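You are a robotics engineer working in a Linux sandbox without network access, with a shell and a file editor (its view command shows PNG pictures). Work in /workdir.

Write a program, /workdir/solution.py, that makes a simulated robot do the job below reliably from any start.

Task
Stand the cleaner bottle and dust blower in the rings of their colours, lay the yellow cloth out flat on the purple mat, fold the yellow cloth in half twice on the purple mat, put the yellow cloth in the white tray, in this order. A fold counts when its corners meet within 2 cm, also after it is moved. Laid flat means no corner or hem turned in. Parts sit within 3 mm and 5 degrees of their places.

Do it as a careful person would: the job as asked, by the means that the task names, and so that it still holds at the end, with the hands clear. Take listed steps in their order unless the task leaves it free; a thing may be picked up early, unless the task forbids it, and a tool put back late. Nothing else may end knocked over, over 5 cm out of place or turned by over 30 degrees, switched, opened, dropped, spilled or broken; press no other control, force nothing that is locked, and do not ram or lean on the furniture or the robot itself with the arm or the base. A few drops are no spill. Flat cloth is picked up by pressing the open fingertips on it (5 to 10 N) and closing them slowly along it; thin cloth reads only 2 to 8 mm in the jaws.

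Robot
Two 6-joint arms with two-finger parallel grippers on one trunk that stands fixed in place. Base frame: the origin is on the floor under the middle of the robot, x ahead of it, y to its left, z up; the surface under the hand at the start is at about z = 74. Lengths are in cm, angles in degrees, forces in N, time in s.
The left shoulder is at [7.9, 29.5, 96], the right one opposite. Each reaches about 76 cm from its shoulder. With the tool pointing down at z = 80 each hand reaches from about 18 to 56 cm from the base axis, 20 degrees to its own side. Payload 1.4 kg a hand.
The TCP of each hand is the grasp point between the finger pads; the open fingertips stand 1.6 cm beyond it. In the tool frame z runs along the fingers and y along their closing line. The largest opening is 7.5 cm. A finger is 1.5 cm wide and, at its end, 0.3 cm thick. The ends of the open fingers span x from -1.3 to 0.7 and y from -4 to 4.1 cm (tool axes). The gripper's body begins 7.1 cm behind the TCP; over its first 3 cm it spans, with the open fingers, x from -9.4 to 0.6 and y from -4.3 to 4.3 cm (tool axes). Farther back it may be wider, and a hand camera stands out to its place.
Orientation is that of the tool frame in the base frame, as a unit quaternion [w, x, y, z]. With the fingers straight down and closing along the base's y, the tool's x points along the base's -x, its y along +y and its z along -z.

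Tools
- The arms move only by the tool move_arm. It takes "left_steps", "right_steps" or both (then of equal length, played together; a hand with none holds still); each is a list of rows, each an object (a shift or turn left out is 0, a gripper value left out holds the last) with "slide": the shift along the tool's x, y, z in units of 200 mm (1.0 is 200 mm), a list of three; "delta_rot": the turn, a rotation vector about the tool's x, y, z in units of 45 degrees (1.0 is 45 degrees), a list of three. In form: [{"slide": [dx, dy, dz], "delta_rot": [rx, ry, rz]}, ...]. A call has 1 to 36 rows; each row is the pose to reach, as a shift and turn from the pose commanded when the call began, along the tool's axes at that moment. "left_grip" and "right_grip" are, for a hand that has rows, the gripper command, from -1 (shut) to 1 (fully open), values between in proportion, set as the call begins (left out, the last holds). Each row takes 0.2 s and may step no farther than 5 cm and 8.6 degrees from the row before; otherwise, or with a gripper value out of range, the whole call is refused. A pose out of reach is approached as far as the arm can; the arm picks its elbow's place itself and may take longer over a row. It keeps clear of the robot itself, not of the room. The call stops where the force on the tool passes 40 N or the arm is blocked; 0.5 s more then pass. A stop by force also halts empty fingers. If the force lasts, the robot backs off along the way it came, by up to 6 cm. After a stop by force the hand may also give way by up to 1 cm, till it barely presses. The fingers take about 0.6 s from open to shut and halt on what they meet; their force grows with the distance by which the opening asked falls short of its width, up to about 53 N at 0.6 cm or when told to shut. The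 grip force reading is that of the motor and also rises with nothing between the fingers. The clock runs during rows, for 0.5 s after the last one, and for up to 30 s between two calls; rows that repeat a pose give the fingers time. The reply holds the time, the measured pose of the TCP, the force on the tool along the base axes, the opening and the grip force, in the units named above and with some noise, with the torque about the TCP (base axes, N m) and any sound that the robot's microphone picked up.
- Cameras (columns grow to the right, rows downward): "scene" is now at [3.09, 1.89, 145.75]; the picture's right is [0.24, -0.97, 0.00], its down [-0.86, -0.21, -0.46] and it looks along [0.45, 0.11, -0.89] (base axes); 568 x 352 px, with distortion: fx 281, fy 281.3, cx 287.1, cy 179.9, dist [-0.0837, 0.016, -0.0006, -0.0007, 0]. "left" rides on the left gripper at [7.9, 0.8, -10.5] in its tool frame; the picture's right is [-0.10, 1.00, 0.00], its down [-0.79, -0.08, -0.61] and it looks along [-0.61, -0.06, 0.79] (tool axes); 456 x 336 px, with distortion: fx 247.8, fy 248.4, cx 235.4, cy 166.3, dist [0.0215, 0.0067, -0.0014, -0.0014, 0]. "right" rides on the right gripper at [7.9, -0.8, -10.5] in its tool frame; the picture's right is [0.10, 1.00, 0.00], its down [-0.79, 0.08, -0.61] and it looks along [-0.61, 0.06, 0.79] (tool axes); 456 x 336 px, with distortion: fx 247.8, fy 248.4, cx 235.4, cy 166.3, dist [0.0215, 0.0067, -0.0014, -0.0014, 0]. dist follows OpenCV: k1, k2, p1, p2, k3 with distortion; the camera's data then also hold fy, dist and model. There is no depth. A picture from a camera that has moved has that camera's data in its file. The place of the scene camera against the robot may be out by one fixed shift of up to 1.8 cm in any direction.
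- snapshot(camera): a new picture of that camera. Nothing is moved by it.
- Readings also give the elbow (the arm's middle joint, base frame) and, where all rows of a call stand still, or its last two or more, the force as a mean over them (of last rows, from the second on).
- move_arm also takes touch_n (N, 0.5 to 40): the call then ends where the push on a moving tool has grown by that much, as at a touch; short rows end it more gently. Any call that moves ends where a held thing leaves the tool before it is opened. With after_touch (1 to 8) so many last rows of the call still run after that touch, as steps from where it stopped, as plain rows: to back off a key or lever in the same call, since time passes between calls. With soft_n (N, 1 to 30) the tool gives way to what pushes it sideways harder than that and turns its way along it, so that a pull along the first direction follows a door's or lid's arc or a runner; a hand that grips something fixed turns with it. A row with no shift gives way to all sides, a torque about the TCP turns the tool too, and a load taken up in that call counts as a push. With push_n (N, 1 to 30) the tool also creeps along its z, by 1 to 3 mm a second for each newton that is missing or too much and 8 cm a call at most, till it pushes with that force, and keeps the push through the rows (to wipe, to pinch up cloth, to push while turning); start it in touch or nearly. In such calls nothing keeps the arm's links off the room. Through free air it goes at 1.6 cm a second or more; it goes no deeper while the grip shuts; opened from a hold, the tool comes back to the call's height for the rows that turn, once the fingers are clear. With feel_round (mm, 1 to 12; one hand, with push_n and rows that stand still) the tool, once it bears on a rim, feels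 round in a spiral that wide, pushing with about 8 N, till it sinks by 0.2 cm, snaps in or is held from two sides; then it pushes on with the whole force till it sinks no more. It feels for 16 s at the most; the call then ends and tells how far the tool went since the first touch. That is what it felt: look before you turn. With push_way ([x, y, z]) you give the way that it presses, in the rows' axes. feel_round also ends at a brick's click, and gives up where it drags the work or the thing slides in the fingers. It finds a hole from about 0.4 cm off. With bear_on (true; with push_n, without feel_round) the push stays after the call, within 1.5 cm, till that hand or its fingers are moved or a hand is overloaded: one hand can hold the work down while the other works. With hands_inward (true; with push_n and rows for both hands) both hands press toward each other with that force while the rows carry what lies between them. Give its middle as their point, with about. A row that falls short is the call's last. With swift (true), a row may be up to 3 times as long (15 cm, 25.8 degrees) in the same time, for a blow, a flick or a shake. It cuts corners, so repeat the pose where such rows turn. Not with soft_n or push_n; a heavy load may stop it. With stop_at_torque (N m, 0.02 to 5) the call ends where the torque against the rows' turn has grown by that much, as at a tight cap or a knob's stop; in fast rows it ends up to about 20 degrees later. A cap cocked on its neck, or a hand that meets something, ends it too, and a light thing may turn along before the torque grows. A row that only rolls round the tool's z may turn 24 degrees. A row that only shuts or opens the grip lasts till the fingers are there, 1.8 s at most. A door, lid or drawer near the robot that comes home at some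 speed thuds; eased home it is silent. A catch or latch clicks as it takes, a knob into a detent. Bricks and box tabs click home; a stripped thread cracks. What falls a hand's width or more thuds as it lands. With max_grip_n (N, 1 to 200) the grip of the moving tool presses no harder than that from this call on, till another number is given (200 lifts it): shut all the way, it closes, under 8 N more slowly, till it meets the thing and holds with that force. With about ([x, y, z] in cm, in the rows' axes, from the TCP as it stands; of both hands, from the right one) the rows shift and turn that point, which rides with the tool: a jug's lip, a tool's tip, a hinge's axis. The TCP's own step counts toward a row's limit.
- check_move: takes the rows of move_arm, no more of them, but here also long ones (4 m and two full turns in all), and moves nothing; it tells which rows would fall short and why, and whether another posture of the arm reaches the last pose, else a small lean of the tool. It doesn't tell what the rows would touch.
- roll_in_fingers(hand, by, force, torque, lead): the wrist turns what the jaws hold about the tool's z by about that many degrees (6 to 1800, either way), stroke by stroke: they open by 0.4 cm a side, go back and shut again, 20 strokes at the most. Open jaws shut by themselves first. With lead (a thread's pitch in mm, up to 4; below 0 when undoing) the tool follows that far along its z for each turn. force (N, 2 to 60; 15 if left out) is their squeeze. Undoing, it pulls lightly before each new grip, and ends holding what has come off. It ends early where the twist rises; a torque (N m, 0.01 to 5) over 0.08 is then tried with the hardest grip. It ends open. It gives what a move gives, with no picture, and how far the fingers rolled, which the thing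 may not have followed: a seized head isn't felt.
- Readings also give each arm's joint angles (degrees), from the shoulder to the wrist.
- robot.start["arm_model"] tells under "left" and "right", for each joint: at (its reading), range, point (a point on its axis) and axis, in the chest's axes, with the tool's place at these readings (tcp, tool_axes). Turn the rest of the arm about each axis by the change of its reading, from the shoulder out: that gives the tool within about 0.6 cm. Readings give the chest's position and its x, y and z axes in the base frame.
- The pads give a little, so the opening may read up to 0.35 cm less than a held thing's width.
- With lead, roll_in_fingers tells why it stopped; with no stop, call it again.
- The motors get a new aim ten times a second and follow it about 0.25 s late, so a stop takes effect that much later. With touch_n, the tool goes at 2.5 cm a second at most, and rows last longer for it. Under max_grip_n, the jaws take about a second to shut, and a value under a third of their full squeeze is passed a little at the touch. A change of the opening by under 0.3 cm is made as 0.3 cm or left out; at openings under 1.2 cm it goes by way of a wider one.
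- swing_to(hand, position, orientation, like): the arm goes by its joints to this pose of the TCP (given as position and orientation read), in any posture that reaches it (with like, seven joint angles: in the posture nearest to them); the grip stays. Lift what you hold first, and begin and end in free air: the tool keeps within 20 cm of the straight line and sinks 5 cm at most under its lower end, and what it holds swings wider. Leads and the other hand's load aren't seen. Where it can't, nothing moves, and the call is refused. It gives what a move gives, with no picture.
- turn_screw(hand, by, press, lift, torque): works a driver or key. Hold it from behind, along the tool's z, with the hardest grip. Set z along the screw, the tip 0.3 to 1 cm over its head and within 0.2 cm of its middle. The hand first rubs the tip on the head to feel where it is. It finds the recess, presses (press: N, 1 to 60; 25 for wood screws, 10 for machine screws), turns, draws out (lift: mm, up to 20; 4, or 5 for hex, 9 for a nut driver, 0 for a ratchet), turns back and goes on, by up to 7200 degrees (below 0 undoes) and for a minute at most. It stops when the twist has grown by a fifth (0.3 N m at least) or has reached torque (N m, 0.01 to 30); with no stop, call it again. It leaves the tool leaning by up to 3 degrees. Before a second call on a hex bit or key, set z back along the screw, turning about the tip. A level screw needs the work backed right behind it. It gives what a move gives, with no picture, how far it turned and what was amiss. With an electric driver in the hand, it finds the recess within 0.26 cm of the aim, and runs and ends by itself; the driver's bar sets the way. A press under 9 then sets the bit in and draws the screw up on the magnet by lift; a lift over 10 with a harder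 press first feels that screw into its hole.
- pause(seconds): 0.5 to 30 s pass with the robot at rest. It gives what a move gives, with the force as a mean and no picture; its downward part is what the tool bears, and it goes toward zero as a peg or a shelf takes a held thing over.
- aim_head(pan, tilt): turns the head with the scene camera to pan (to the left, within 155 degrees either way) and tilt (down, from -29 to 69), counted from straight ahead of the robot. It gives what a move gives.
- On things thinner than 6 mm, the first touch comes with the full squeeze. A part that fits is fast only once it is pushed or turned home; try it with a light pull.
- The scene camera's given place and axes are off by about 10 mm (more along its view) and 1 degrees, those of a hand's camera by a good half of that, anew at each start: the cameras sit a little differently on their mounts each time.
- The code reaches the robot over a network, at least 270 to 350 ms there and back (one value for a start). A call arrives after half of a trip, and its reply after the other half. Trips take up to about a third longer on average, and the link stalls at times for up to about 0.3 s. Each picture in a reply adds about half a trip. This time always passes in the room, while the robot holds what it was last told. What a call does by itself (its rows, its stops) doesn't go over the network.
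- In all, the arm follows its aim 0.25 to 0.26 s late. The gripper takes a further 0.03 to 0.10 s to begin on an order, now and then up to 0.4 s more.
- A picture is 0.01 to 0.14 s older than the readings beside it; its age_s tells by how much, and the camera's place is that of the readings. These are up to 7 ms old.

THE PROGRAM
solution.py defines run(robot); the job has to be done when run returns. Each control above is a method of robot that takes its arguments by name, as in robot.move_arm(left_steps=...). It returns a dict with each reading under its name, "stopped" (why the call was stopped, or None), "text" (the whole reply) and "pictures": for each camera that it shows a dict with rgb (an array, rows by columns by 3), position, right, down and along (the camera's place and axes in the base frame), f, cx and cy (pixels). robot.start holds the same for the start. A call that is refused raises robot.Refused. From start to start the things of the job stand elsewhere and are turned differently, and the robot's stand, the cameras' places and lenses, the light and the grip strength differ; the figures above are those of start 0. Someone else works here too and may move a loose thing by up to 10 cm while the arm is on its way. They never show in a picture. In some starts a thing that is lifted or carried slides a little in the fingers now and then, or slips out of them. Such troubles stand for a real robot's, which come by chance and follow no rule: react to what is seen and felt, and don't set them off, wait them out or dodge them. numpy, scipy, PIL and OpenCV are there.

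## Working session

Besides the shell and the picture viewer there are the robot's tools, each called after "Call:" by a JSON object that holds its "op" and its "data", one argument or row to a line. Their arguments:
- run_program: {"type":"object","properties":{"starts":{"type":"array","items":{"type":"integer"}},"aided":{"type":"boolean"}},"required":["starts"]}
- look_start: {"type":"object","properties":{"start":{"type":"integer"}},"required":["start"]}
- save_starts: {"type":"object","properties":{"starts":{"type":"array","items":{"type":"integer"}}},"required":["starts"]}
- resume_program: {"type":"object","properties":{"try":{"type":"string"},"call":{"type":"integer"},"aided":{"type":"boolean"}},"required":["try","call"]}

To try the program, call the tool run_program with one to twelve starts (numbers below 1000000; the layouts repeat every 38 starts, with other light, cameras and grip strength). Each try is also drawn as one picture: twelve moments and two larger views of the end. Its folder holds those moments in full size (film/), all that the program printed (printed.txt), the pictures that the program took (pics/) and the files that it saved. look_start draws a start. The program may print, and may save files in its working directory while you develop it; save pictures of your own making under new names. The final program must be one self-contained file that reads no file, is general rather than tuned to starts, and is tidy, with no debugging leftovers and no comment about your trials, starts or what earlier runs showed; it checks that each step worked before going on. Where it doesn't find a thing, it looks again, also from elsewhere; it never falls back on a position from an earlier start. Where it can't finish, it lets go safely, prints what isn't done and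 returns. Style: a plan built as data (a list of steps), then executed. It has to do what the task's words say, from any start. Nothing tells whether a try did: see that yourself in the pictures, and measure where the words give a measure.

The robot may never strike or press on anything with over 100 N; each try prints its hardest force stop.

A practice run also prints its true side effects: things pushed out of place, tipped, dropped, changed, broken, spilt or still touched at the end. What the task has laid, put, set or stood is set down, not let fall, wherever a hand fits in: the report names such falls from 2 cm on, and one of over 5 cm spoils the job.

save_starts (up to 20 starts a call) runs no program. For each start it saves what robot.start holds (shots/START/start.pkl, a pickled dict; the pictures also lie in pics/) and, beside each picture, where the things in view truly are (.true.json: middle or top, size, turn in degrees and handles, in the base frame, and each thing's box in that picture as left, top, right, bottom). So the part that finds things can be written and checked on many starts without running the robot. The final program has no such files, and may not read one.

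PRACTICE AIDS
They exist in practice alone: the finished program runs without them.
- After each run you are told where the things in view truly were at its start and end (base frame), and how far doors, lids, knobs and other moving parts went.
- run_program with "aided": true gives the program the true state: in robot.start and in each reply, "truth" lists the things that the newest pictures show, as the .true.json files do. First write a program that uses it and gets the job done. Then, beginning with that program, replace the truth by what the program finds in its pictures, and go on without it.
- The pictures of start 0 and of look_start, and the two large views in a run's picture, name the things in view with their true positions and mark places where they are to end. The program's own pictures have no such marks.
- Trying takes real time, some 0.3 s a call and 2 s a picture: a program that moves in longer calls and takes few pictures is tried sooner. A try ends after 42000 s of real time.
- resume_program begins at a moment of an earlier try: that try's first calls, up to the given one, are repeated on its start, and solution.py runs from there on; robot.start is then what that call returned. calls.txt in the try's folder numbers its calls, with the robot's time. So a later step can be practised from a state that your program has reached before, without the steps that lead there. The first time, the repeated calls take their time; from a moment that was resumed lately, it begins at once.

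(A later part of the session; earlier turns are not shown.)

```bash
cd /workdir && wc -l src/*.py dev/*.py && cat src/10_geometry.py src/20_rig.py
```

```text
   229 src/10_geometry.py
   137 src/20_rig.py
   176 src/30_survey.py
   175 src/40_things.py
   134 src/50_sheet.py
   168 src/60_job.py
   311 src/70_stand.py
   334 src/80_cloth.py
   112 src/85_fold.py
    35 src/90_plan.py
    64 dev/base.py
    70 dev/calib.py
    30 dev/calib2.py
    25 dev/cam.py
    75 dev/cl.py
    38 dev/e1.py
    22 dev/e10.py
    30 dev/e11.py
    47 dev/e12.py
    46 dev/e13.py
    13 dev/e14.py
    12 dev/e15.py
    12 dev/e16.py
     8 dev/e17.py
    13 dev/e18.py
    12 dev/e19.py
    27 dev/e2.py
    11 dev/e20.py
    16 dev/e21.py
     8 dev/e22.py
     8 dev/e23.py
    15 dev/e3.py
    35 dev/e4.py
    38 dev/e5.py
    14 dev/e6.py
    25 dev/e7.py
    26 dev/e8.py
    26 dev/e9.py
    19 dev/g.py
    91 dev/hooks.py
    27 dev/kin.py
    15 dev/lib.py
    80 dev/mock.py
    15 dev/mont.py
     9 dev/off.py
    14 dev/p.py
    26 dev/replay.py
    21 dev/t.py
    22 dev/t2.py
    17 dev/t3.py
    24 dev/t4.py
     9 dev/t5.py
    20 dev/t6.py
    22 dev/top.py
   436 dev/x.py
    14 dev/z.py
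  3458 total
import collections
import math

import cv2
import numpy as np
from scipy.spatial.transform import Rotation

HANDS = ("left", "right")
UP = np.array([0.0, 0.0, 1.0])
FINGERS_DOWN = np.diag([-1.0, 1.0, -1.0])
TIP = 1.6             # the fingertips stand this far beyond the TCP
JAWS = 7.5            # largest opening

# Hue and its leeway, range of saturation, range of brightness.
COLOURS = {"purple": (266, 30, (0.2, 1), (0.1, 1)), "yellow": (48, 17, (0.28, 1), (0.06, 1)),
           "red": (2, 20, (0.4, 1), (0.08, 1)), "blue": (214, 21, (0.33, 1), (0.1, 1)),
           "pale": (0, 180, (0, 0.27), (0.25, 1)), "black": (0, 180, (0, 1), (0, 0.27))}


class Trouble(Exception):
    """A step cannot be finished."""


class Setback(Exception):
    """One attempt at a step has failed."""


# ---------------------------------------------------------------- geometry

def turn(vector):
    """Rotation matrix of a rotation vector in degrees."""
    return Rotation.from_rotvec(np.array(vector, float), degrees=True).as_matrix()


def turn_of(matrix):
    return Rotation.from_matrix(matrix).as_rotvec(degrees=True)


def unit(v):
    v = np.asarray(v, float)
    return v / (np.linalg.norm(v, axis=-1, keepdims=True) + 1e-12)


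def length(v):
    return np.linalg.norm(v, axis=-1)


def heading(degrees):
    return np.array([math.cos(math.radians(degrees)), math.sin(math.radians(degrees))])


def bearing(v):
    return math.degrees(math.atan2(v[1], v[0]))


def wrap(degrees, period=360.0):
    return (degrees + period / 2) % period - period / 2


def left_of(v):
    v = np.asarray(v, float)
    return np.stack([-v[..., 1], v[..., 0]], -1)


def at(xy, z):
    xy = np.asarray(xy, float)[..., :2]
    return np.concatenate([xy, np.broadcast_to(z, xy.shape[:-1])[..., None]], -1)


def facing(yaw, lean=0.0, roll=0.0):
    """Tool axes with the camera looking along yaw and the fingers leaning that way from straight down."""
    return turn([0, 0, yaw]) @ turn([0, -lean, 0]) @ FINGERS_DOWN @ turn([0, 0, roll])


def other(hand):
    return HANDS[hand == "left"]


class Linkage:
    """Closed-form kinematics of one arm, with its lengths taken from the arm model."""

    JOINTS = [0, 1, 3, 4, 5, 6]

    def __init__(self, model, chest):
        points = np.array(model["point"], float)[self.JOINTS] + chest
        axes = unit(np.array(model["axis"], float)[self.JOINTS])
        self.limits = np.array(model["range"], float)[self.JOINTS]
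        self.base = points[0, :2]
        self.sign = np.sign(axes[0, 2])
        self.shoulder = np.array([length(points[1, :2] - self.base), points[1, 2]])
        self.upper = length(points[2] - points[1])
        self.fore = length(points[3] - points[2])
        reading = np.array(model["at"], float)[self.JOINTS]
        out = at(heading(self.sign * reading[0]), 0)
        forearm = points[3] - points[2]
        self.crook = reading[1] + reading[2] - math.degrees(math.atan2(forearm @ out, forearm[2]))
        wrist = points[4] + axes[4] * ((points[3] - points[4]) @ axes[4])
        self.link = length(wrist - points[3])
        self.wrist = np.array(model["tool_axes"], float) @ (wrist - chest - model["tcp"])

    def chain(self, q):
        """Shoulder, elbow and both wrist joints, then the TCP and the tool axes."""
        yaw = self.sign * q[0]
        out = at(heading(yaw), 0)
        joints = [at(self.base, self.shoulder[1]) + out * self.shoulder[0]]
        pitch = q[1] + q[2] + q[3]
        for size, angle in ((self.upper, q[1]), (self.fore, q[1] + q[2] - self.crook), (self.link, pitch)):
            joints.append(joints[-1] + size * (out * math.sin(math.radians(angle)) + UP * math.cos(math.radians(angle))))
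        first, second, third = turn([[0, 0, yaw], [0, pitch - 180, 0], [self.sign * (90 - q[4]), 0, 0]])
        axes = first @ second @ third @ FINGERS_DOWN @ turn([0, 0, self.sign * q[5]])
        return np.array(joints), joints[-1] - axes @ self.wrist, axes

    def forward(self, q):
        return self.chain(q)[1:]

    def inverse(self, position, axes):
        """Joint angles for a tool pose; a negative elbow angle says that it is too far away."""
        wrist = position + axes @ self.wrist
        yaw = bearing(wrist[:2] - self.base)
        out = at(heading(yaw), 0)
        along = axes[:, 2]
        pitch = math.atan2(along @ out, along[2]) % (2 * math.pi)
        swing = math.degrees(math.asin(np.clip(along[:2] @ left_of(out), -1, 1)))
        r = length(wrist[:2] - self.base) - self.shoulder[0] - self.link * math.sin(pitch)
        z = wrist[2] - self.shoulder[1] - self.link * math.cos(pitch)
        cosine = (r * r + z * z - self.upper ** 2 - self.fore ** 2) / (2 * self.upper * self.fore)
        bend = math.acos(min(max(cosine, -1), 1))
        shoulder = math.degrees(math.atan2(r, z) - math.atan2(self.fore * math.sin(bend), self.upper + self.fore * math.cos(bend)))
        elbow = math.degrees(bend) + self.crook - 200 * max(cosine - 1, 0)
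        back = out * math.cos(pitch) - UP * math.sin(pitch)
        roll = math.degrees(math.atan2(-(back @ axes[:, 1]), back @ axes[:, 0]))
        return np.array([self.sign * yaw, shoulder, elbow, math.degrees(pitch) - shoulder - elbow,
                         90 - self.sign * swing, self.sign * roll])

    def slack(self, q):
        """Degrees left before a joint ends or the elbow is straight."""
        return min((q - self.limits[:, 0]).min(), (self.limits[:, 1] - q).min(), q[2] - self.crook - 12)


class View:
    """A picture with its camera: projects points of the room and casts rays through pixels."""

    def __init__(self, picture):
        self.rgb = np.asarray(picture["rgb"])
        self.given = (np.array(picture["position"], float),
                      Rotation.from_matrix(np.array([picture[k] for k in ("right", "down", "along")], float).T).as_matrix())
        self.position, self.axes = self.given
        self.focal = picture["f"]
        self.lens = np.array([[picture["f"], 0, picture["cx"]], [0, picture.get("fy", picture["f"]), picture["cy"]], [0, 0, 1.0]])
        self.distortion = np.array(picture.get("dist", np.zeros(5)), float)
        self.smooth = cv2.GaussianBlur(self.rgb.astype(np.float32), (0, 0), 0.7)
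        self.hue, self.saturation, self.value = cv2.split(cv2.cvtColor(self.smooth / 255, cv2.COLOR_RGB2HSV))
        self.colours = {}

    def project(self, points):
        local = (np.asarray(points, float) - self.position) @ self.axes
        x, y = np.moveaxis(local[..., :2] / np.maximum(local[..., 2:], 1e-3), -1, 0)
        r2 = np.minimum(x * x + y * y, 2.5)
        k1, k2, p1, p2, k3 = self.distortion
        gain = 1 + r2 * (k1 + r2 * (k2 + r2 * k3))
        u = x * gain + 2 * p1 * x * y + p2 * (r2 + 2 * x * x)
        v = y * gain + p1 * (r2 + 2 * y * y) + 2 * p2 * x * y
        return np.stack([u, v], -1) * self.lens.diagonal()[:2] + self.lens[:2, 2]

    def local_rays(self, pixels):
        pixels = np.asarray(pixels, float)
        if not pixels.size:
            return np.zeros((0, 3))
        flat = cv2.undistortPointsIter(pixels.reshape(-1, 1, 2), self.lens, self.distortion, None, None,
                                       (cv2.TERM_CRITERIA_COUNT, 12, 0))
        return unit(at(flat.reshape(pixels.shape), 1.0))

    def rays(self, pixels):
        return self.local_rays(pixels) @ self.axes.T

    def on_plane(self, pixels, z):
        rays = self.rays(pixels)
        return self.position + rays * ((z - self.position[2]) / np.minimum(rays[..., 2:], -1e-3))

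    def shows(self, pixels, margin=2):
        height, width = self.hue.shape
        return np.all((pixels >= margin) & (pixels <= np.array([width, height]) - 1 - margin), -1)

    def colour(self, name):
        """Which pixels have a named colour."""
        if name not in self.colours:
            hue, width, saturation, value = COLOURS[name]
            self.colours[name] = ((np.abs(wrap(self.hue - hue)) <= width) & (self.saturation >= saturation[0]) &
                                  (self.saturation <= saturation[1]) & (self.value >= value[0]) & (self.value <= value[1]))
        return self.colours[name]


def sample(image, pixels):
    """Values of an image between its pixels; zero outside of it."""
    spots = np.asarray(pixels, np.float32)
    rows = spots.reshape(-1, spots.shape[-2] if spots.ndim > 1 else 1, 2)
    if not rows.size:
        return np.zeros(spots.shape[:-1] + image.shape[2:])
    return cv2.remap(np.asarray(image, np.float32), rows, None, cv2.INTER_LINEAR).reshape(spots.shape[:-1] + image.shape[2:])


def outlines(mask, least=100):
    found = cv2.findContours(mask.astype(np.uint8), cv2.RETR_EXTERNAL, cv2.CHAIN_APPROX_NONE)[0]
    return sorted((c[:, 0].astype(float) for c in found if cv2.contourArea(c) >= least), key=len, reverse=True)


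def outward(outline, span=3):
    """Unit normals of a closed outline."""
    normals = unit(left_of(np.roll(outline, -span, 0) - np.roll(outline, span, 0)))
    return -normals * np.sign(cv2.contourArea(outline.astype(np.float32), True))


def steepest(image, pixels, normals, reach):
    """Where a grey image rises most along each normal, or a coloured one changes most, and by how much a pixel."""
    steps = np.arange(-reach - 0.5, reach + 0.51, 0.25)
    values = sample(image, pixels[:, None] + steps[:, None] * normals[:, None])
    rise = values[:, 4:] - values[:, :-4]
    if rise.ndim == 3:
        rise = length(rise)
    peak = rise.max(1)
    near = np.abs(np.arange(rise.shape[1]) - rise.argmax(1)[:, None]) < 8
    weight = np.clip(rise - 0.7 * peak[:, None], 0, None) * near
    return pixels + normals * (weight @ steps[2:-2] / (weight.sum(1) + 1e-9))[:, None], peak


def grid(reach, step):
    """Points of a square grid round the origin."""
    ticks = np.arange(-reach, reach + step / 2, step)
    return np.stack(np.meshgrid(ticks, ticks, indexing="ij"), -1).reshape(-1, 2)


# ---------------------------------------------------------------- the robot

# Balls (x, y, z, radius in the tool's frame) that cover a finger, from its inner face on, and the rest of the hand.
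FINGER_BALLS = np.array([(0, 0.15, 1, 0.6), (-1, 0.7, -2, 1.4), (-1, 1, -5.5, 1.5), (-4, 1, -5.5, 1.5), (-8, 1, -7, 1.5)])
HAND_BALLS = np.array([(-4.4, 0, -12, 4.6), (-4.4, 0, -17, 4.5), (8, 0, -11, 2.4)])
LIMB_RADII = (7.0, 5.5, 4.5)


def hand_balls(opening=JAWS):
    finger = FINGER_BALLS + [0, opening / 2, 0, 0]
    return np.vstack([finger, finger * [1, -1, 1, 1], HAND_BALLS])


def room_between(a, b):
    """The least distance between two sets of balls."""
    return (length(a[:, None, :3] - b[:, :3]) - a[:, 3:] - b[:, 3]).min()


class Arm:
    """One arm: its linkage, its calibration and the pose that it was last told."""

    def __init__(self, hand, start):
        self.hand = hand
        self.linkage = Linkage(start["arm_model"][hand], np.array(start["chest position"], float))
        self.offsets = np.zeros(6)
        self.take(start)
        self.told = self.read
        self.adrift = False

    def take(self, reply):
        w, x, y, z = reply[self.hand + "_orientation"]
        self.read = np.array(reply[self.hand + "_position"], float), Rotation.from_quat([x, y, z, w]).as_matrix()
        self.joints = self.linkage.inverse(*self.read)
        self.gap = reply[self.hand + "_finger_gap"]
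        self.force = np.array(reply.get(self.hand + "_mean force", reply[self.hand + "_ft_force"]), float)

    @property
    def pose(self):
        """Where the tool truly is."""
        return self.linkage.forward(self.joints + self.offsets)

    @property
    def goal(self):
        """Where the tool would truly be if it had followed its last command exactly."""
        return self.linkage.forward(self.linkage.inverse(*self.told) + self.offsets)

    def command_for(self, pose):
        q = self.linkage.inverse(*pose)
        if q[2] <= self.linkage.crook:
            return pose
        return self.linkage.forward(q - self.offsets)

    def slack(self, pose):
        return self.linkage.slack(self.linkage.inverse(*pose) - self.offsets)

    def bearing_to(self, point):
        return bearing(np.asarray(point)[:2] - self.linkage.base)

    def balls(self, pose):
        """Balls that cover the whole arm when its tool has a pose."""
        joints, hand = self.linkage.chain(self.linkage.inverse(*pose))[0], hand_balls(4.5)
        limbs = [np.c_[np.linspace(a, b, 6), np.full(6, radius)] for a, b, radius in zip(joints, joints[1:], LIMB_RADII)]
        return np.vstack(limbs + [np.c_[pose[0] + hand[:, :3] @ pose[1].T, hand[:, 3]]])


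def between(a, b, share):
    return a[0] + (b[0] - a[0]) * share, a[1] @ turn(turn_of(a[1].T @ b[1]) * share)


def shifted(pose, shift):
    return pose[0] + shift, pose[1]


def in_steps(starts, legs, step, twist=7.5):
    """Cuts the legs of a way into steps; a leg holds one pose for each hand."""
    rows = []
    for leg in legs:
        count = max(max(length(b[0] - a[0]) / step, length(turn_of(a[1].T @ b[1])) / twist) for a, b in zip(starts, leg))
        count = max(1, math.ceil(count))
        rows += [[between(a, b, (i + 1) / count) for a, b in zip(starts, leg)] for i in range(count)]
        starts = leg
    return rows


class Rig:
    """The robot, moved by true poses in the base frame."""

    def __init__(self, robot):
        self.robot = robot
        self.arms = {hand: Arm(hand, robot.start) for hand in HANDS}

    def call(self, name, **arguments):
        reply = getattr(self.robot, name)(**arguments)
        if "left_position" in reply:
            for arm in self.arms.values():
                arm.take(reply)
        return reply

    def move(self, ways, step=3.5, hold=0, opening=None, exact=False, **options):
        """Moves the hands through their way points, step cm a row; says whether they got through.

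        With exact, the command makes up for how far each hand now rests off its last command."""
        arms = [self.arms[hand] for hand in ways]
        ways = [way if isinstance(way, list) else [way] for way in ways.values()]
        if exact:
            ways = [[shifted(pose, np.clip(arm.goal[0] - arm.pose[0], -1, 1)) for pose in way] for arm, way in zip(arms, ways)]
        rows = in_steps([arm.goal for arm in arms], zip(*ways), step)
        rows = [[arm.command_for(pose) for arm, pose in zip(arms, row)] for row in rows + rows[-1:] * hold]
        rows = in_steps([arm.told for arm in arms], rows, 4.9, 8.4)
        for first in range(0, len(rows), 36):
            part = rows[first:first + 36]
            arguments = dict(options)
            for arm, poses in zip(arms, zip(*part)):
                position, axes = arm.told
                arguments[arm.hand + "_steps"] = [{"slide": ((p - position) @ axes / 20).round(6).tolist(),
                                                   "delta_rot": (turn_of(axes.T @ a) / 45).round(6).tolist()} for p, a in poses]
                if opening is not None:
                    arguments[arm.hand + "_grip"] = 2 * opening / JAWS - 1
            reply = self.call("move_arm", **arguments)
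            yielding = "push_n" in options or "soft_n" in options
            short = bool(reply["stopped"])
            for arm, pose in zip(arms, part[-1]):
                short |= not yielding and (length(arm.read[0] - pose[0]) > 2.5 or length(turn_of(arm.read[1].T @ pose[1])) > 8)
            for arm, pose in zip(arms, part[-1]):
                arm.told = arm.read if short or yielding or arm.adrift else pose
                arm.adrift = short or yielding
            if short:
                return False
        return True

    def grip(self, hands, opening, **options):
        """Opens or shuts fingers with the hands at rest."""
        for hand in hands:
            options.update({hand + "_steps": [{}], hand + "_grip": 2 * opening / JAWS - 1})
        self.call("move_arm", **options)
```

```bash
cd /workdir && cat src/30_survey.py src/40_things.py
```

```text
# ---------------------------------------------------------------- calibration against the mat

MAT = np.array([69.2, 49.2])                    # depth and width
TIP_SEEN = np.array([0.62, 3.95, 1.32])        # the corner of an open finger that its camera sees as its end


def mat_border(view):
    """Pixels where the purple meets its pale border."""
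    mask = cv2.morphologyEx(view.colour("purple").astype(np.uint8), cv2.MORPH_OPEN, np.ones((3, 3)))
    green = view.smooth[..., 1]
    found = [np.zeros((0, 2))]
    for outline in outlines(mask, 300):
        pixels, normals = outline[::4], outward(outline)[::4]
        edge, rise = steepest(green, pixels, normals, 3)
        inside, outside = sample(green, edge - 3 * normals), sample(green, edge + 1.5 * normals)
        keep = view.shows(edge, 5) & (rise > 0.07 * inside) & (outside > 1.2 * inside)
        keep &= sample(view.saturation, edge + 1.5 * normals) < 0.3
        found.append(edge[keep])
    return np.vstack(found)


def finger_ends(views):
    """The ends of both open fingers, which stay dark while the room behind them changes."""
    light = np.mean([view.value for view in views], 0)
    floor = np.percentile(light[230:], 30)
    mask = cv2.morphologyEx((light < (floor + np.median(light[60:200])) / 2).astype(np.uint8), cv2.MORPH_OPEN, np.ones((3, 3)))
    count, labels, stats, _ = cv2.connectedComponentsWithStats(mask[:235])
    fingers = sorted((k for k in range(1, count) if stats[k, 1] + stats[k, 3] == 235), key=lambda k: -stats[k, 4])[:2]
    ends = []
    for k in sorted(fingers, key=lambda k: stats[k, 0]):
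        v = stats[k, 1]
        u = int(np.flatnonzero(labels[v] == k).mean())
        if not (90 < v < 200 and 100 < u < 370):
            return None
        patch = cv2.resize(light[v - 8:v + 16, u - 12:u + 12], None, fx=4, fy=4, interpolation=cv2.INTER_CUBIC)
        shape = outlines(patch < (np.median(patch[:16]) + np.percentile(patch[-24:], 10)) / 2)
        if not shape:
            return None
        ends.append((shape[0][shape[0][:, 1] <= shape[0][:, 1].min() + 5].mean(0) + 0.5) / 4 - 0.5 + [u - 12, v - 8])
    return np.array(ends) if len(ends) == 2 else None


class Survey:
    """Finds the joints' offsets, the cameras' mounts and the mat's place from pictures of its border."""

    PARTS = {"left": slice(0, 12), "right": slice(12, 24), "scene": slice(24, 33), "mat": slice(33, 37)}
    ARM_SPREAD = [1.0, 1.0, 1.5, 2.0, 2.0, 2.0, 0.6, 0.6, 0.8, 0.7, 0.7, 0.7]
    SPREAD = np.array(ARM_SPREAD * 2 + [0.8, 0.8, 1.2, 1.0, 1.0, 1.0, 1.0, 1.0, 1.0] + [30, 30, 30, 0.3])

    def __init__(self, rig):
        self.rig = rig
        self.state = np.zeros(37)
        self.prior = np.zeros(37)
        self.state[36] = self.prior[36] = 74.0
        self.borders = []
        self.fingers = {}
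        self.mounts = {}

    @property
    def table(self):
        return self.state[36]

    @property
    def mat_middle(self):
        return self.state[33:35]

    @property
    def mat_yaw(self):
        return self.state[35]

    def to_mat(self, xy):
        return (np.asarray(xy)[..., :2] - self.mat_middle) @ turn([0, 0, self.mat_yaw])[:2, :2]

    def from_mat(self, xy):
        return np.asarray(xy, float) @ turn([0, 0, self.mat_yaw])[:2, :2].T + self.mat_middle

    def camera(self, view, state):
        """True place and axes of the camera that took a picture."""
        part = state[self.PARTS[view.name]]
        position, axes = view.given
        if view.name == "scene":
            return position + axes @ part[:3] + part[6:], axes @ turn(part[3:6])
        true = self.rig.arms[view.name].linkage.forward(view.joints + part[:6])
        change = true[1] @ view.tool[1].T
        return true[0] + change @ (position + axes @ part[6:9] - view.tool[0]), change @ axes @ turn(part[9:])

    def view(self, name, picture):
        view = View(picture)
        view.name = name
        if name in HANDS:
            arm = self.rig.arms[name]
            view.joints, view.tool, view.hand_pose, view.gap = arm.joints, arm.read, arm.pose, arm.gap
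            self.mounts.setdefault(name, ((view.given[0] - arm.read[0]) @ arm.read[1], arm.read[1].T @ view.given[1]))
        view.position, view.axes = self.camera(view, self.state)
        return view

    def look(self, name):
        return self.view(name, self.rig.call("snapshot", camera=name)["pictures"][name])

    def add(self, view):
        """Takes a picture into the calibration."""
        pixels = mat_border(view)
        if len(pixels) > 20:
            self.borders.append((view, view.local_rays(pixels)))

    def add_fingers(self, views):
        """Takes the fingertips of one hand into the calibration, from several of its pictures."""
        ends = finger_ends(views)
        if ends is not None:
            self.fingers[views[0].name] = views[0].local_rays(ends)

    def tips_seen(self, hand, state):
        """Both open fingertips in the axes of their camera."""
        part = state[self.PARTS[hand]]
        position, axes = self.mounts[hand]
        return (TIP_SEEN * [[1, -1, 1], [1, 1, 1]] - position - axes @ part[6:9]) @ axes @ turn(part[9:])

    def border_misses(self, view, rays, state):
        """By how many pixels each ray misses each of the mat's four edges, and where it meets the table."""
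        position, axes = self.camera(view, state)
        frame = turn([0, 0, state[35]])
        origin = (position - state[[33, 34, 36]]) @ frame
        rays = rays @ axes.T @ frame
        normals = unit(np.array([[origin[2], 0, side * MAT[0] / 2 - origin[0]] for side in (1, -1)] +
                                [[0, origin[2], side * MAT[1] / 2 - origin[1]] for side in (1, -1)]))
        return rays @ normals.T * view.focal, origin[:2] - rays[:, :2] * origin[2] / np.minimum(rays[:, 2:], -1e-3)

    def find_mat(self, view):
        """First guess of the mat's place: the rectangle that runs through most of the border."""
        points = view.on_plane(mat_border(view), self.table)[:, :2]
        inside = view.on_plane(np.argwhere(view.colour("purple"))[::25, ::-1], self.table)[:, :2]
        if len(points) < 40 or len(inside) < 100:
            return False
        middle = np.median(inside, 0)
        shifts = np.arange(-25, 25, 0.5)
        best = (0,)
        for yaw in bearing(middle) + np.arange(-44, 45):
            frame = turn([0, 0, yaw])[:2, :2]
            local = (points - middle) @ frame
            votes = [np.exp(-((np.abs(local[:, k] - shifts[:, None]) - MAT[k] / 2) / 1.5) ** 2).sum(1) -
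                     len(points) * (np.abs(((inside - middle) @ frame)[:, k] - shifts[:, None]) > MAT[k] / 2 + 3).mean(1)
                     for k in (0, 1)]
            best = max(best, (votes[0].max() + votes[1].max(), yaw, *(middle + frame @ shifts[[v.argmax() for v in votes]])))
        self.state[33:36] = self.prior[33:36] = best[2], best[3], best[1]
        return best[0] > 30

    def solve(self, scales=(16, 8, 4, 2, 1, 0.7, 0.7)):
        """Robust least squares over all pictures so far; gives the typical miss in pixels."""
        for scale in scales:
            normal = np.diag(self.SPREAD ** -2.0)
            slope = normal @ (self.state - self.prior)
            seen = []
            for name, misses, sigma in self.terms(scale):
                columns = np.r_[self.PARTS[name], self.PARTS["mat"]]
                miss = misses(self.state)
                change = np.array([misses(self.state + 1e-3 * np.eye(37)[k]) - miss for k in columns]) * 1e3
                weight = 1 / sigma ** 2 / (1 + (miss / scale) ** 2) ** 2 if sigma > 1 else np.full(len(miss), sigma ** -2)
                normal[np.ix_(columns, columns)] += change * weight @ change.T
                slope[columns] += change @ (weight * miss)
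                seen.append(miss)
            self.state = self.state - np.linalg.solve(normal, slope)
        for hand in HANDS:
            self.rig.arms[hand].offsets = self.state[self.PARTS[hand]][:6]
        return np.median(np.abs(np.concatenate(seen)))

    def terms(self, scale):
        for view, rays in self.borders:
            misses, spots = self.border_misses(view, rays, self.state)
            beyond = np.abs(spots) > MAT / 2 + scale
            edge = (np.abs(misses) + 1e3 * beyond[:, [1, 1, 0, 0]]).argmin(1)
            pick = np.arange(len(rays)), edge
            yield view.name, lambda s, v=view, r=rays, p=pick: self.border_misses(v, r, s)[0][p], 4.0
        for hand, rays in self.fingers.items():
            yield hand, lambda s, h=hand, r=rays: 250 * (unit(self.tips_seen(h, s)) - r).ravel(), 0.8


# ---------------------------------------------------------------- the bottle, the blower and the tray

class Shape:
    """A solid of revolution. Its pose is the middle of its foot and a frame whose z is its axis."""

    def __init__(self, name, colour, parts, circles, hole=0.0):
        self.name, self.colour, self.circles, self.hole = name, colour, circles, hole
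        self.colours = [colour for colour, _ in parts]
        self.profile = np.concatenate([line for _, line in parts]).astype(float)
        self.height, self.radius = self.profile.max(0)
        rows = []
        for index, (_, line) in enumerate(parts):
            for a, b in zip(np.array(line[:-1], float), np.array(line[1:], float)):
                count = math.ceil(length(b - a) / 0.45)
                rows += [(*(a + (b - a) * (k + 0.5) / count), *unit(b - a), index) for k in range(count)]
        self.levels, self.radii, self.rises, self.spreads, self.parts = np.array(rows).T
        self.main = max(index for index, name in enumerate(self.colours) if name == colour)
        self.middle = self.levels[self.parts == self.main].mean()

    def hides(self, pose, points, eye, margin=-0.06, reach=14):
        """Whether the shape stands between the eye and each point."""
        way = points[:, None] + unit(eye - points)[:, None] * np.arange(0.15, reach, 0.3)[:, None]
        local = (way - pose[0]) @ pose[1]
        level, radius = local[..., 2], length(local[..., :2])
        inside = (level > -margin) & (level < self.height + margin) & (radius > self.hole - margin - 0.1)
        return (inside & (radius < np.interp(level, *self.profile.T) + margin)).any(1)

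    def side(self, eye, angles):
        """Points on the side, in the shape's frame, at given angles from the direction of the eye."""
        angles = angles + math.atan2(eye[1], eye[0])
        out = at(np.stack([np.cos(angles), np.sin(angles)], -1), 0)
        return out * self.radii[:, None, None] + UP * self.levels[:, None, None], out

    def blot(self, view, pose, margin=0.0):
        """Takes the shape out of a picture's mask of its colour."""
        points, out = self.side(UP, np.radians(np.tile(np.arange(0, 360, 30.0), (len(self.levels), 1))))
        pixels = view.project(pose[0] + (points + margin * out).reshape(-1, 3) @ pose[1].T)
        hull = cv2.convexHull(np.clip(pixels, -2000, 2000).astype(np.int32))
        view.colour(self.colour)[cv2.fillConvexPoly(np.zeros(view.hue.shape, np.uint8), hull, 1) > 0] = False

    def likeness(self, view, pose, shifts=np.zeros((1, 3))):
        """How well the picture shows the shape's colours at a pose, for each shift of it."""
        eye = (view.position - pose[0]) @ pose[1]
        points, out = self.side(eye, np.radians(np.tile(np.arange(-165, 180, 30.0), (len(self.levels), 1))))
        normals = out * self.rises[:, None, None] - UP * self.spreads[:, None, None]
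        front = np.sum(normals * unit(eye - points), -1) > 0.2
        parts, points = np.tile(self.parts[:, None], 12)[front], pose[0] + points[front] @ pose[1].T
        seen = ~self.hides(pose, points, view.position)
        score = np.ones(len(shifts))
        for index, colour in enumerate(self.colours):
            spots = points[seen & (parts == index)]
            if len(spots) > 2:
                pixels = view.project(spots + shifts[:, None])
                share = np.where(view.shows(pixels, 0), sample(view.colour(colour), pixels), 0.6).mean(1)
                score *= share if index == self.main else 0.5 + share / 2
        return score

    def search(self, view, pose, reach, step):
        """The best score and pose within reach of a pose."""
        shifts = at(grid(reach, step), 0)
        score = self.likeness(view, pose, shifts)
        return score.max(), (pose[0] + shifts[score >= 0.97 * score.max()].mean(0), pose[1])

    def edges(self, eye, squeezed):
        """Points and tangents of the outline and the sharp circles, in the shape's frame."""
        cosine = (self.radii + self.spreads * (eye[2] - self.levels) / np.maximum(self.rises, 1e-3)) / length(eye[:2])
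        points, out = self.side(eye, np.arccos(np.clip(cosine, -1, 1))[:, None] * [-1, 1])
        tangents = out * self.spreads[:, None, None] + UP * self.rises[:, None, None]
        keep = (np.abs(cosine) < 0.98) & (np.abs(self.levels - squeezed[0]) > squeezed[1])
        ring = at([heading(a) for a in range(0, 360, 10)], 0)
        return (np.vstack([points[keep].reshape(-1, 3)] + [ring * radius + UP * level for level, radius in self.circles]),
                np.vstack([tangents[keep].reshape(-1, 3)] + [np.cross(UP, ring)] * len(self.circles)))

    def fit(self, view, pose, spread, axes=np.eye(3), squeezed=(0, -1), cover=None):
        """Shifts and turns a pose, within a spread along given axes, till its edges lie on the picture's.

        Gives the share of the edges that were found, and the pose."""
        pivot = pose[0] + pose[1][:, 2] * self.height / 2

        def moved(x):
            change = turn(axes @ x[3:])
            return pivot + axes @ x[:3] + change @ (pose[0] - pivot), change @ pose[1]

        def pixels_of(points, x):
            base, frame = moved(x)
            return view.project(base + points @ frame.T)

        x = np.zeros(6)
        for reach, scale in ((8, 5), (6, 3), (4, 2), (3, 1.2), (2, 0.8), (2, 0.6)):
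            base, frame = moved(x)
            points, tangents = self.edges((view.position - base) @ frame, squeezed)
            spots = base + points @ frame.T
            keep = view.shows(view.project(spots), 4) & ~self.hides((base, frame), spots, view.position)
            if cover:
                keep &= ~cover[0].hides(cover[1], spots, view.position, 0.3)
            if keep.sum() < 12:
                return 0.0, pose
            points, pixels = points[keep], pixels_of(points[keep], x)
            normals = unit(left_of(pixels_of(points + 0.01 * tangents[keep], x) - pixels))
            found, rise = steepest(view.smooth, pixels, normals, reach)
            miss = np.sum((found - pixels) * normals, 1)
            change = np.array([np.sum((pixels_of(points, x + 1e-3 * e) - pixels) * normals, 1) for e in np.eye(6)]) * 1e3
            weight = np.clip(rise / 15, 0, 1) ** 2 / (1 + (miss / scale) ** 2) ** 2 / (1 + scale) ** 2
            firmness = np.array(spread, float) ** -2
            x += np.linalg.solve(change * weight @ change.T + np.diag(firmness), change @ (weight * miss) - firmness * x)
        return np.mean((np.abs(miss) < 1.2) & (rise > 4)), moved(x)

    def find(self, view, table, allowed):
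        """Searches a whole picture for the shape, standing, lying or leaning; gives the best score and pose."""
        frames = [(1.0, np.eye(3))] + [(weight, turn([0, 0, yaw]) @ turn([0, tilt, 0])) for yaw in range(0, 360, 15)
                                       for tilt, weight in ((90, 0.85), (60, 0.7), (35, 0.6))]
        _, _, stats, middles = cv2.connectedComponentsWithStats(view.colour(self.colour).astype(np.uint8))
        best = 0.0, None
        for area, pixel in zip(stats[1:, 4], middles[1:]):
            for weight, frame in frames:
                middle = view.on_plane(pixel, table + self.middle * frame[2, 2] + self.radius * length(frame[:2, 2]))
                size = area * (length(middle - view.position) / view.focal) ** 2
                if 6 < size < 150 and allowed(middle):
                    score, pose = self.search(view, (middle - frame[:, 2] * self.middle, frame), 2.4, 0.8)
                    best = max(best, (score * weight, pose), key=lambda entry: entry[0])
        return self.search(view, best[1], 1.5, 0.25) if best[1] else best


def ring_shape(colour, height, inner, outer):
    parts = [(colour, [(0, outer), (height, outer), (height, inner)])]
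    ring = Shape(colour + " ring", colour, parts, [(0, outer), (height, outer), (height, inner), (0, inner)], inner)
    ring.profile = ring.profile[:2]
    return ring


BOTTLE = Shape("cleaner bottle", "blue",
               [("blue", [(0, 1.85), (0.15, 2), (2, 2)]), ("pale", [(2, 2.05), (7.3, 2.05)]),
                ("blue", [(7.3, 2.05), (8.7, 2.05), (9.7, 2), (11.3, 1.05), (11.6, 1.05)]),
                ("pale", [(11.6, 1.2), (12.8, 1.2), (12.81, 0.73), (14.4, 0.73)])],
               [(0.05, 1.95), (2, 2.05), (7.3, 2.05), (8.7, 2.05)])
BLOWER = Shape("dust blower", "red",
               [("black", [(0, 1.5), (1.7, 1.5)]),
                ("red", [(1.7, 1.55), (2, 1.9), (2.5, 2.14), (3, 2.27), (4, 2.4), (5, 2.44), (6, 2.4), (7, 2.25),
                         (7.5, 2.1), (8, 1.75), (8.35, 0.9)]),
                ("black", [(8.35, 0.87), (9, 0.87), (9.4, 0.38), (12.8, 0.18)])],
               [(0, 1.5), (8.35, 0.87)])
RINGS = {BOTTLE: ring_shape("blue", 3.16, 2.2, 2.67), BLOWER: ring_shape("red", 1.44, 1.7, 2.16)}
GRIP_LEVEL = {BOTTLE: 8.0, BLOWER: 5.9}
SQUEEZED = {BOTTLE: (7.8, 1.5), BLOWER: (5.4, 2.9)}     # the levels whose outline the fingers change: middle and reach

TRAY = np.array([33.0, 25.6])                   # outer depth and width
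TRAY_FLOOR, TRAY_RIM = 0.4, 2.8                 # over the table
RING_SPOTS = {BOTTLE: (12.4, 5.0), BLOWER: (12.4, -5.0)}
CLOTH_SPOT = (-3.8, 0.0)                        # the middle of the large compartment
COMPARTMENT = 24.6                              # its depth and width


def find_tray(view, table, near, yaw):
    """Middle and turn of the tray: the rectangle that is pale within its rim and darker outside."""
    along = np.linspace(-0.45, 0.45, 12)
    sides = [(np.c_[along, np.full(12, s / 2)], (0, s)) for s in (1, -1)] + [(np.c_[np.full(12, s / 2), along], (s, 0)) for s in (1, -1)]
    rim = np.vstack([line * TRAY for line, _ in sides])
    out = np.repeat([normal for _, normal in sides], 12, 0)
    pale = view.smooth.min(2)
    best = 0.0, np.asarray(near, float), yaw
    for reach, step, turns, band in ((18, 1.5, np.arange(-30, 31, 6), 1.6), (1.5, 0.5, np.arange(-4, 5), 0.8), (0.5, 0.25, (-0.5, 0, 0.5), 0.5)):
        middles, tried = best[1] + grid(reach, step), []
        for angle in best[2] + np.array(turns):
            frame = turn([0, 0, angle])[:2, :2]
            inside, outside = (sample(pale, view.project(at(middles[:, None] + (rim + side * band * out) @ frame.T, table + TRAY_RIM)))
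                               for side in (-1, 1))
            score = np.clip((inside - outside) / (inside + outside + 20), -0.1, 0.2).mean(1)
            for thing, spot in RING_SPOTS.items():
                top = at(middles + frame @ spot, table + RINGS[thing].height)[:, None] + at(grid(2, 1), 0)
                score += 0.1 * sample(view.colour(thing.colour), view.project(top)).mean(1)
            tried.append((score.max(), middles[score.argmax()], angle))
        best = max(tried, key=lambda entry: entry[0])
    return best
```

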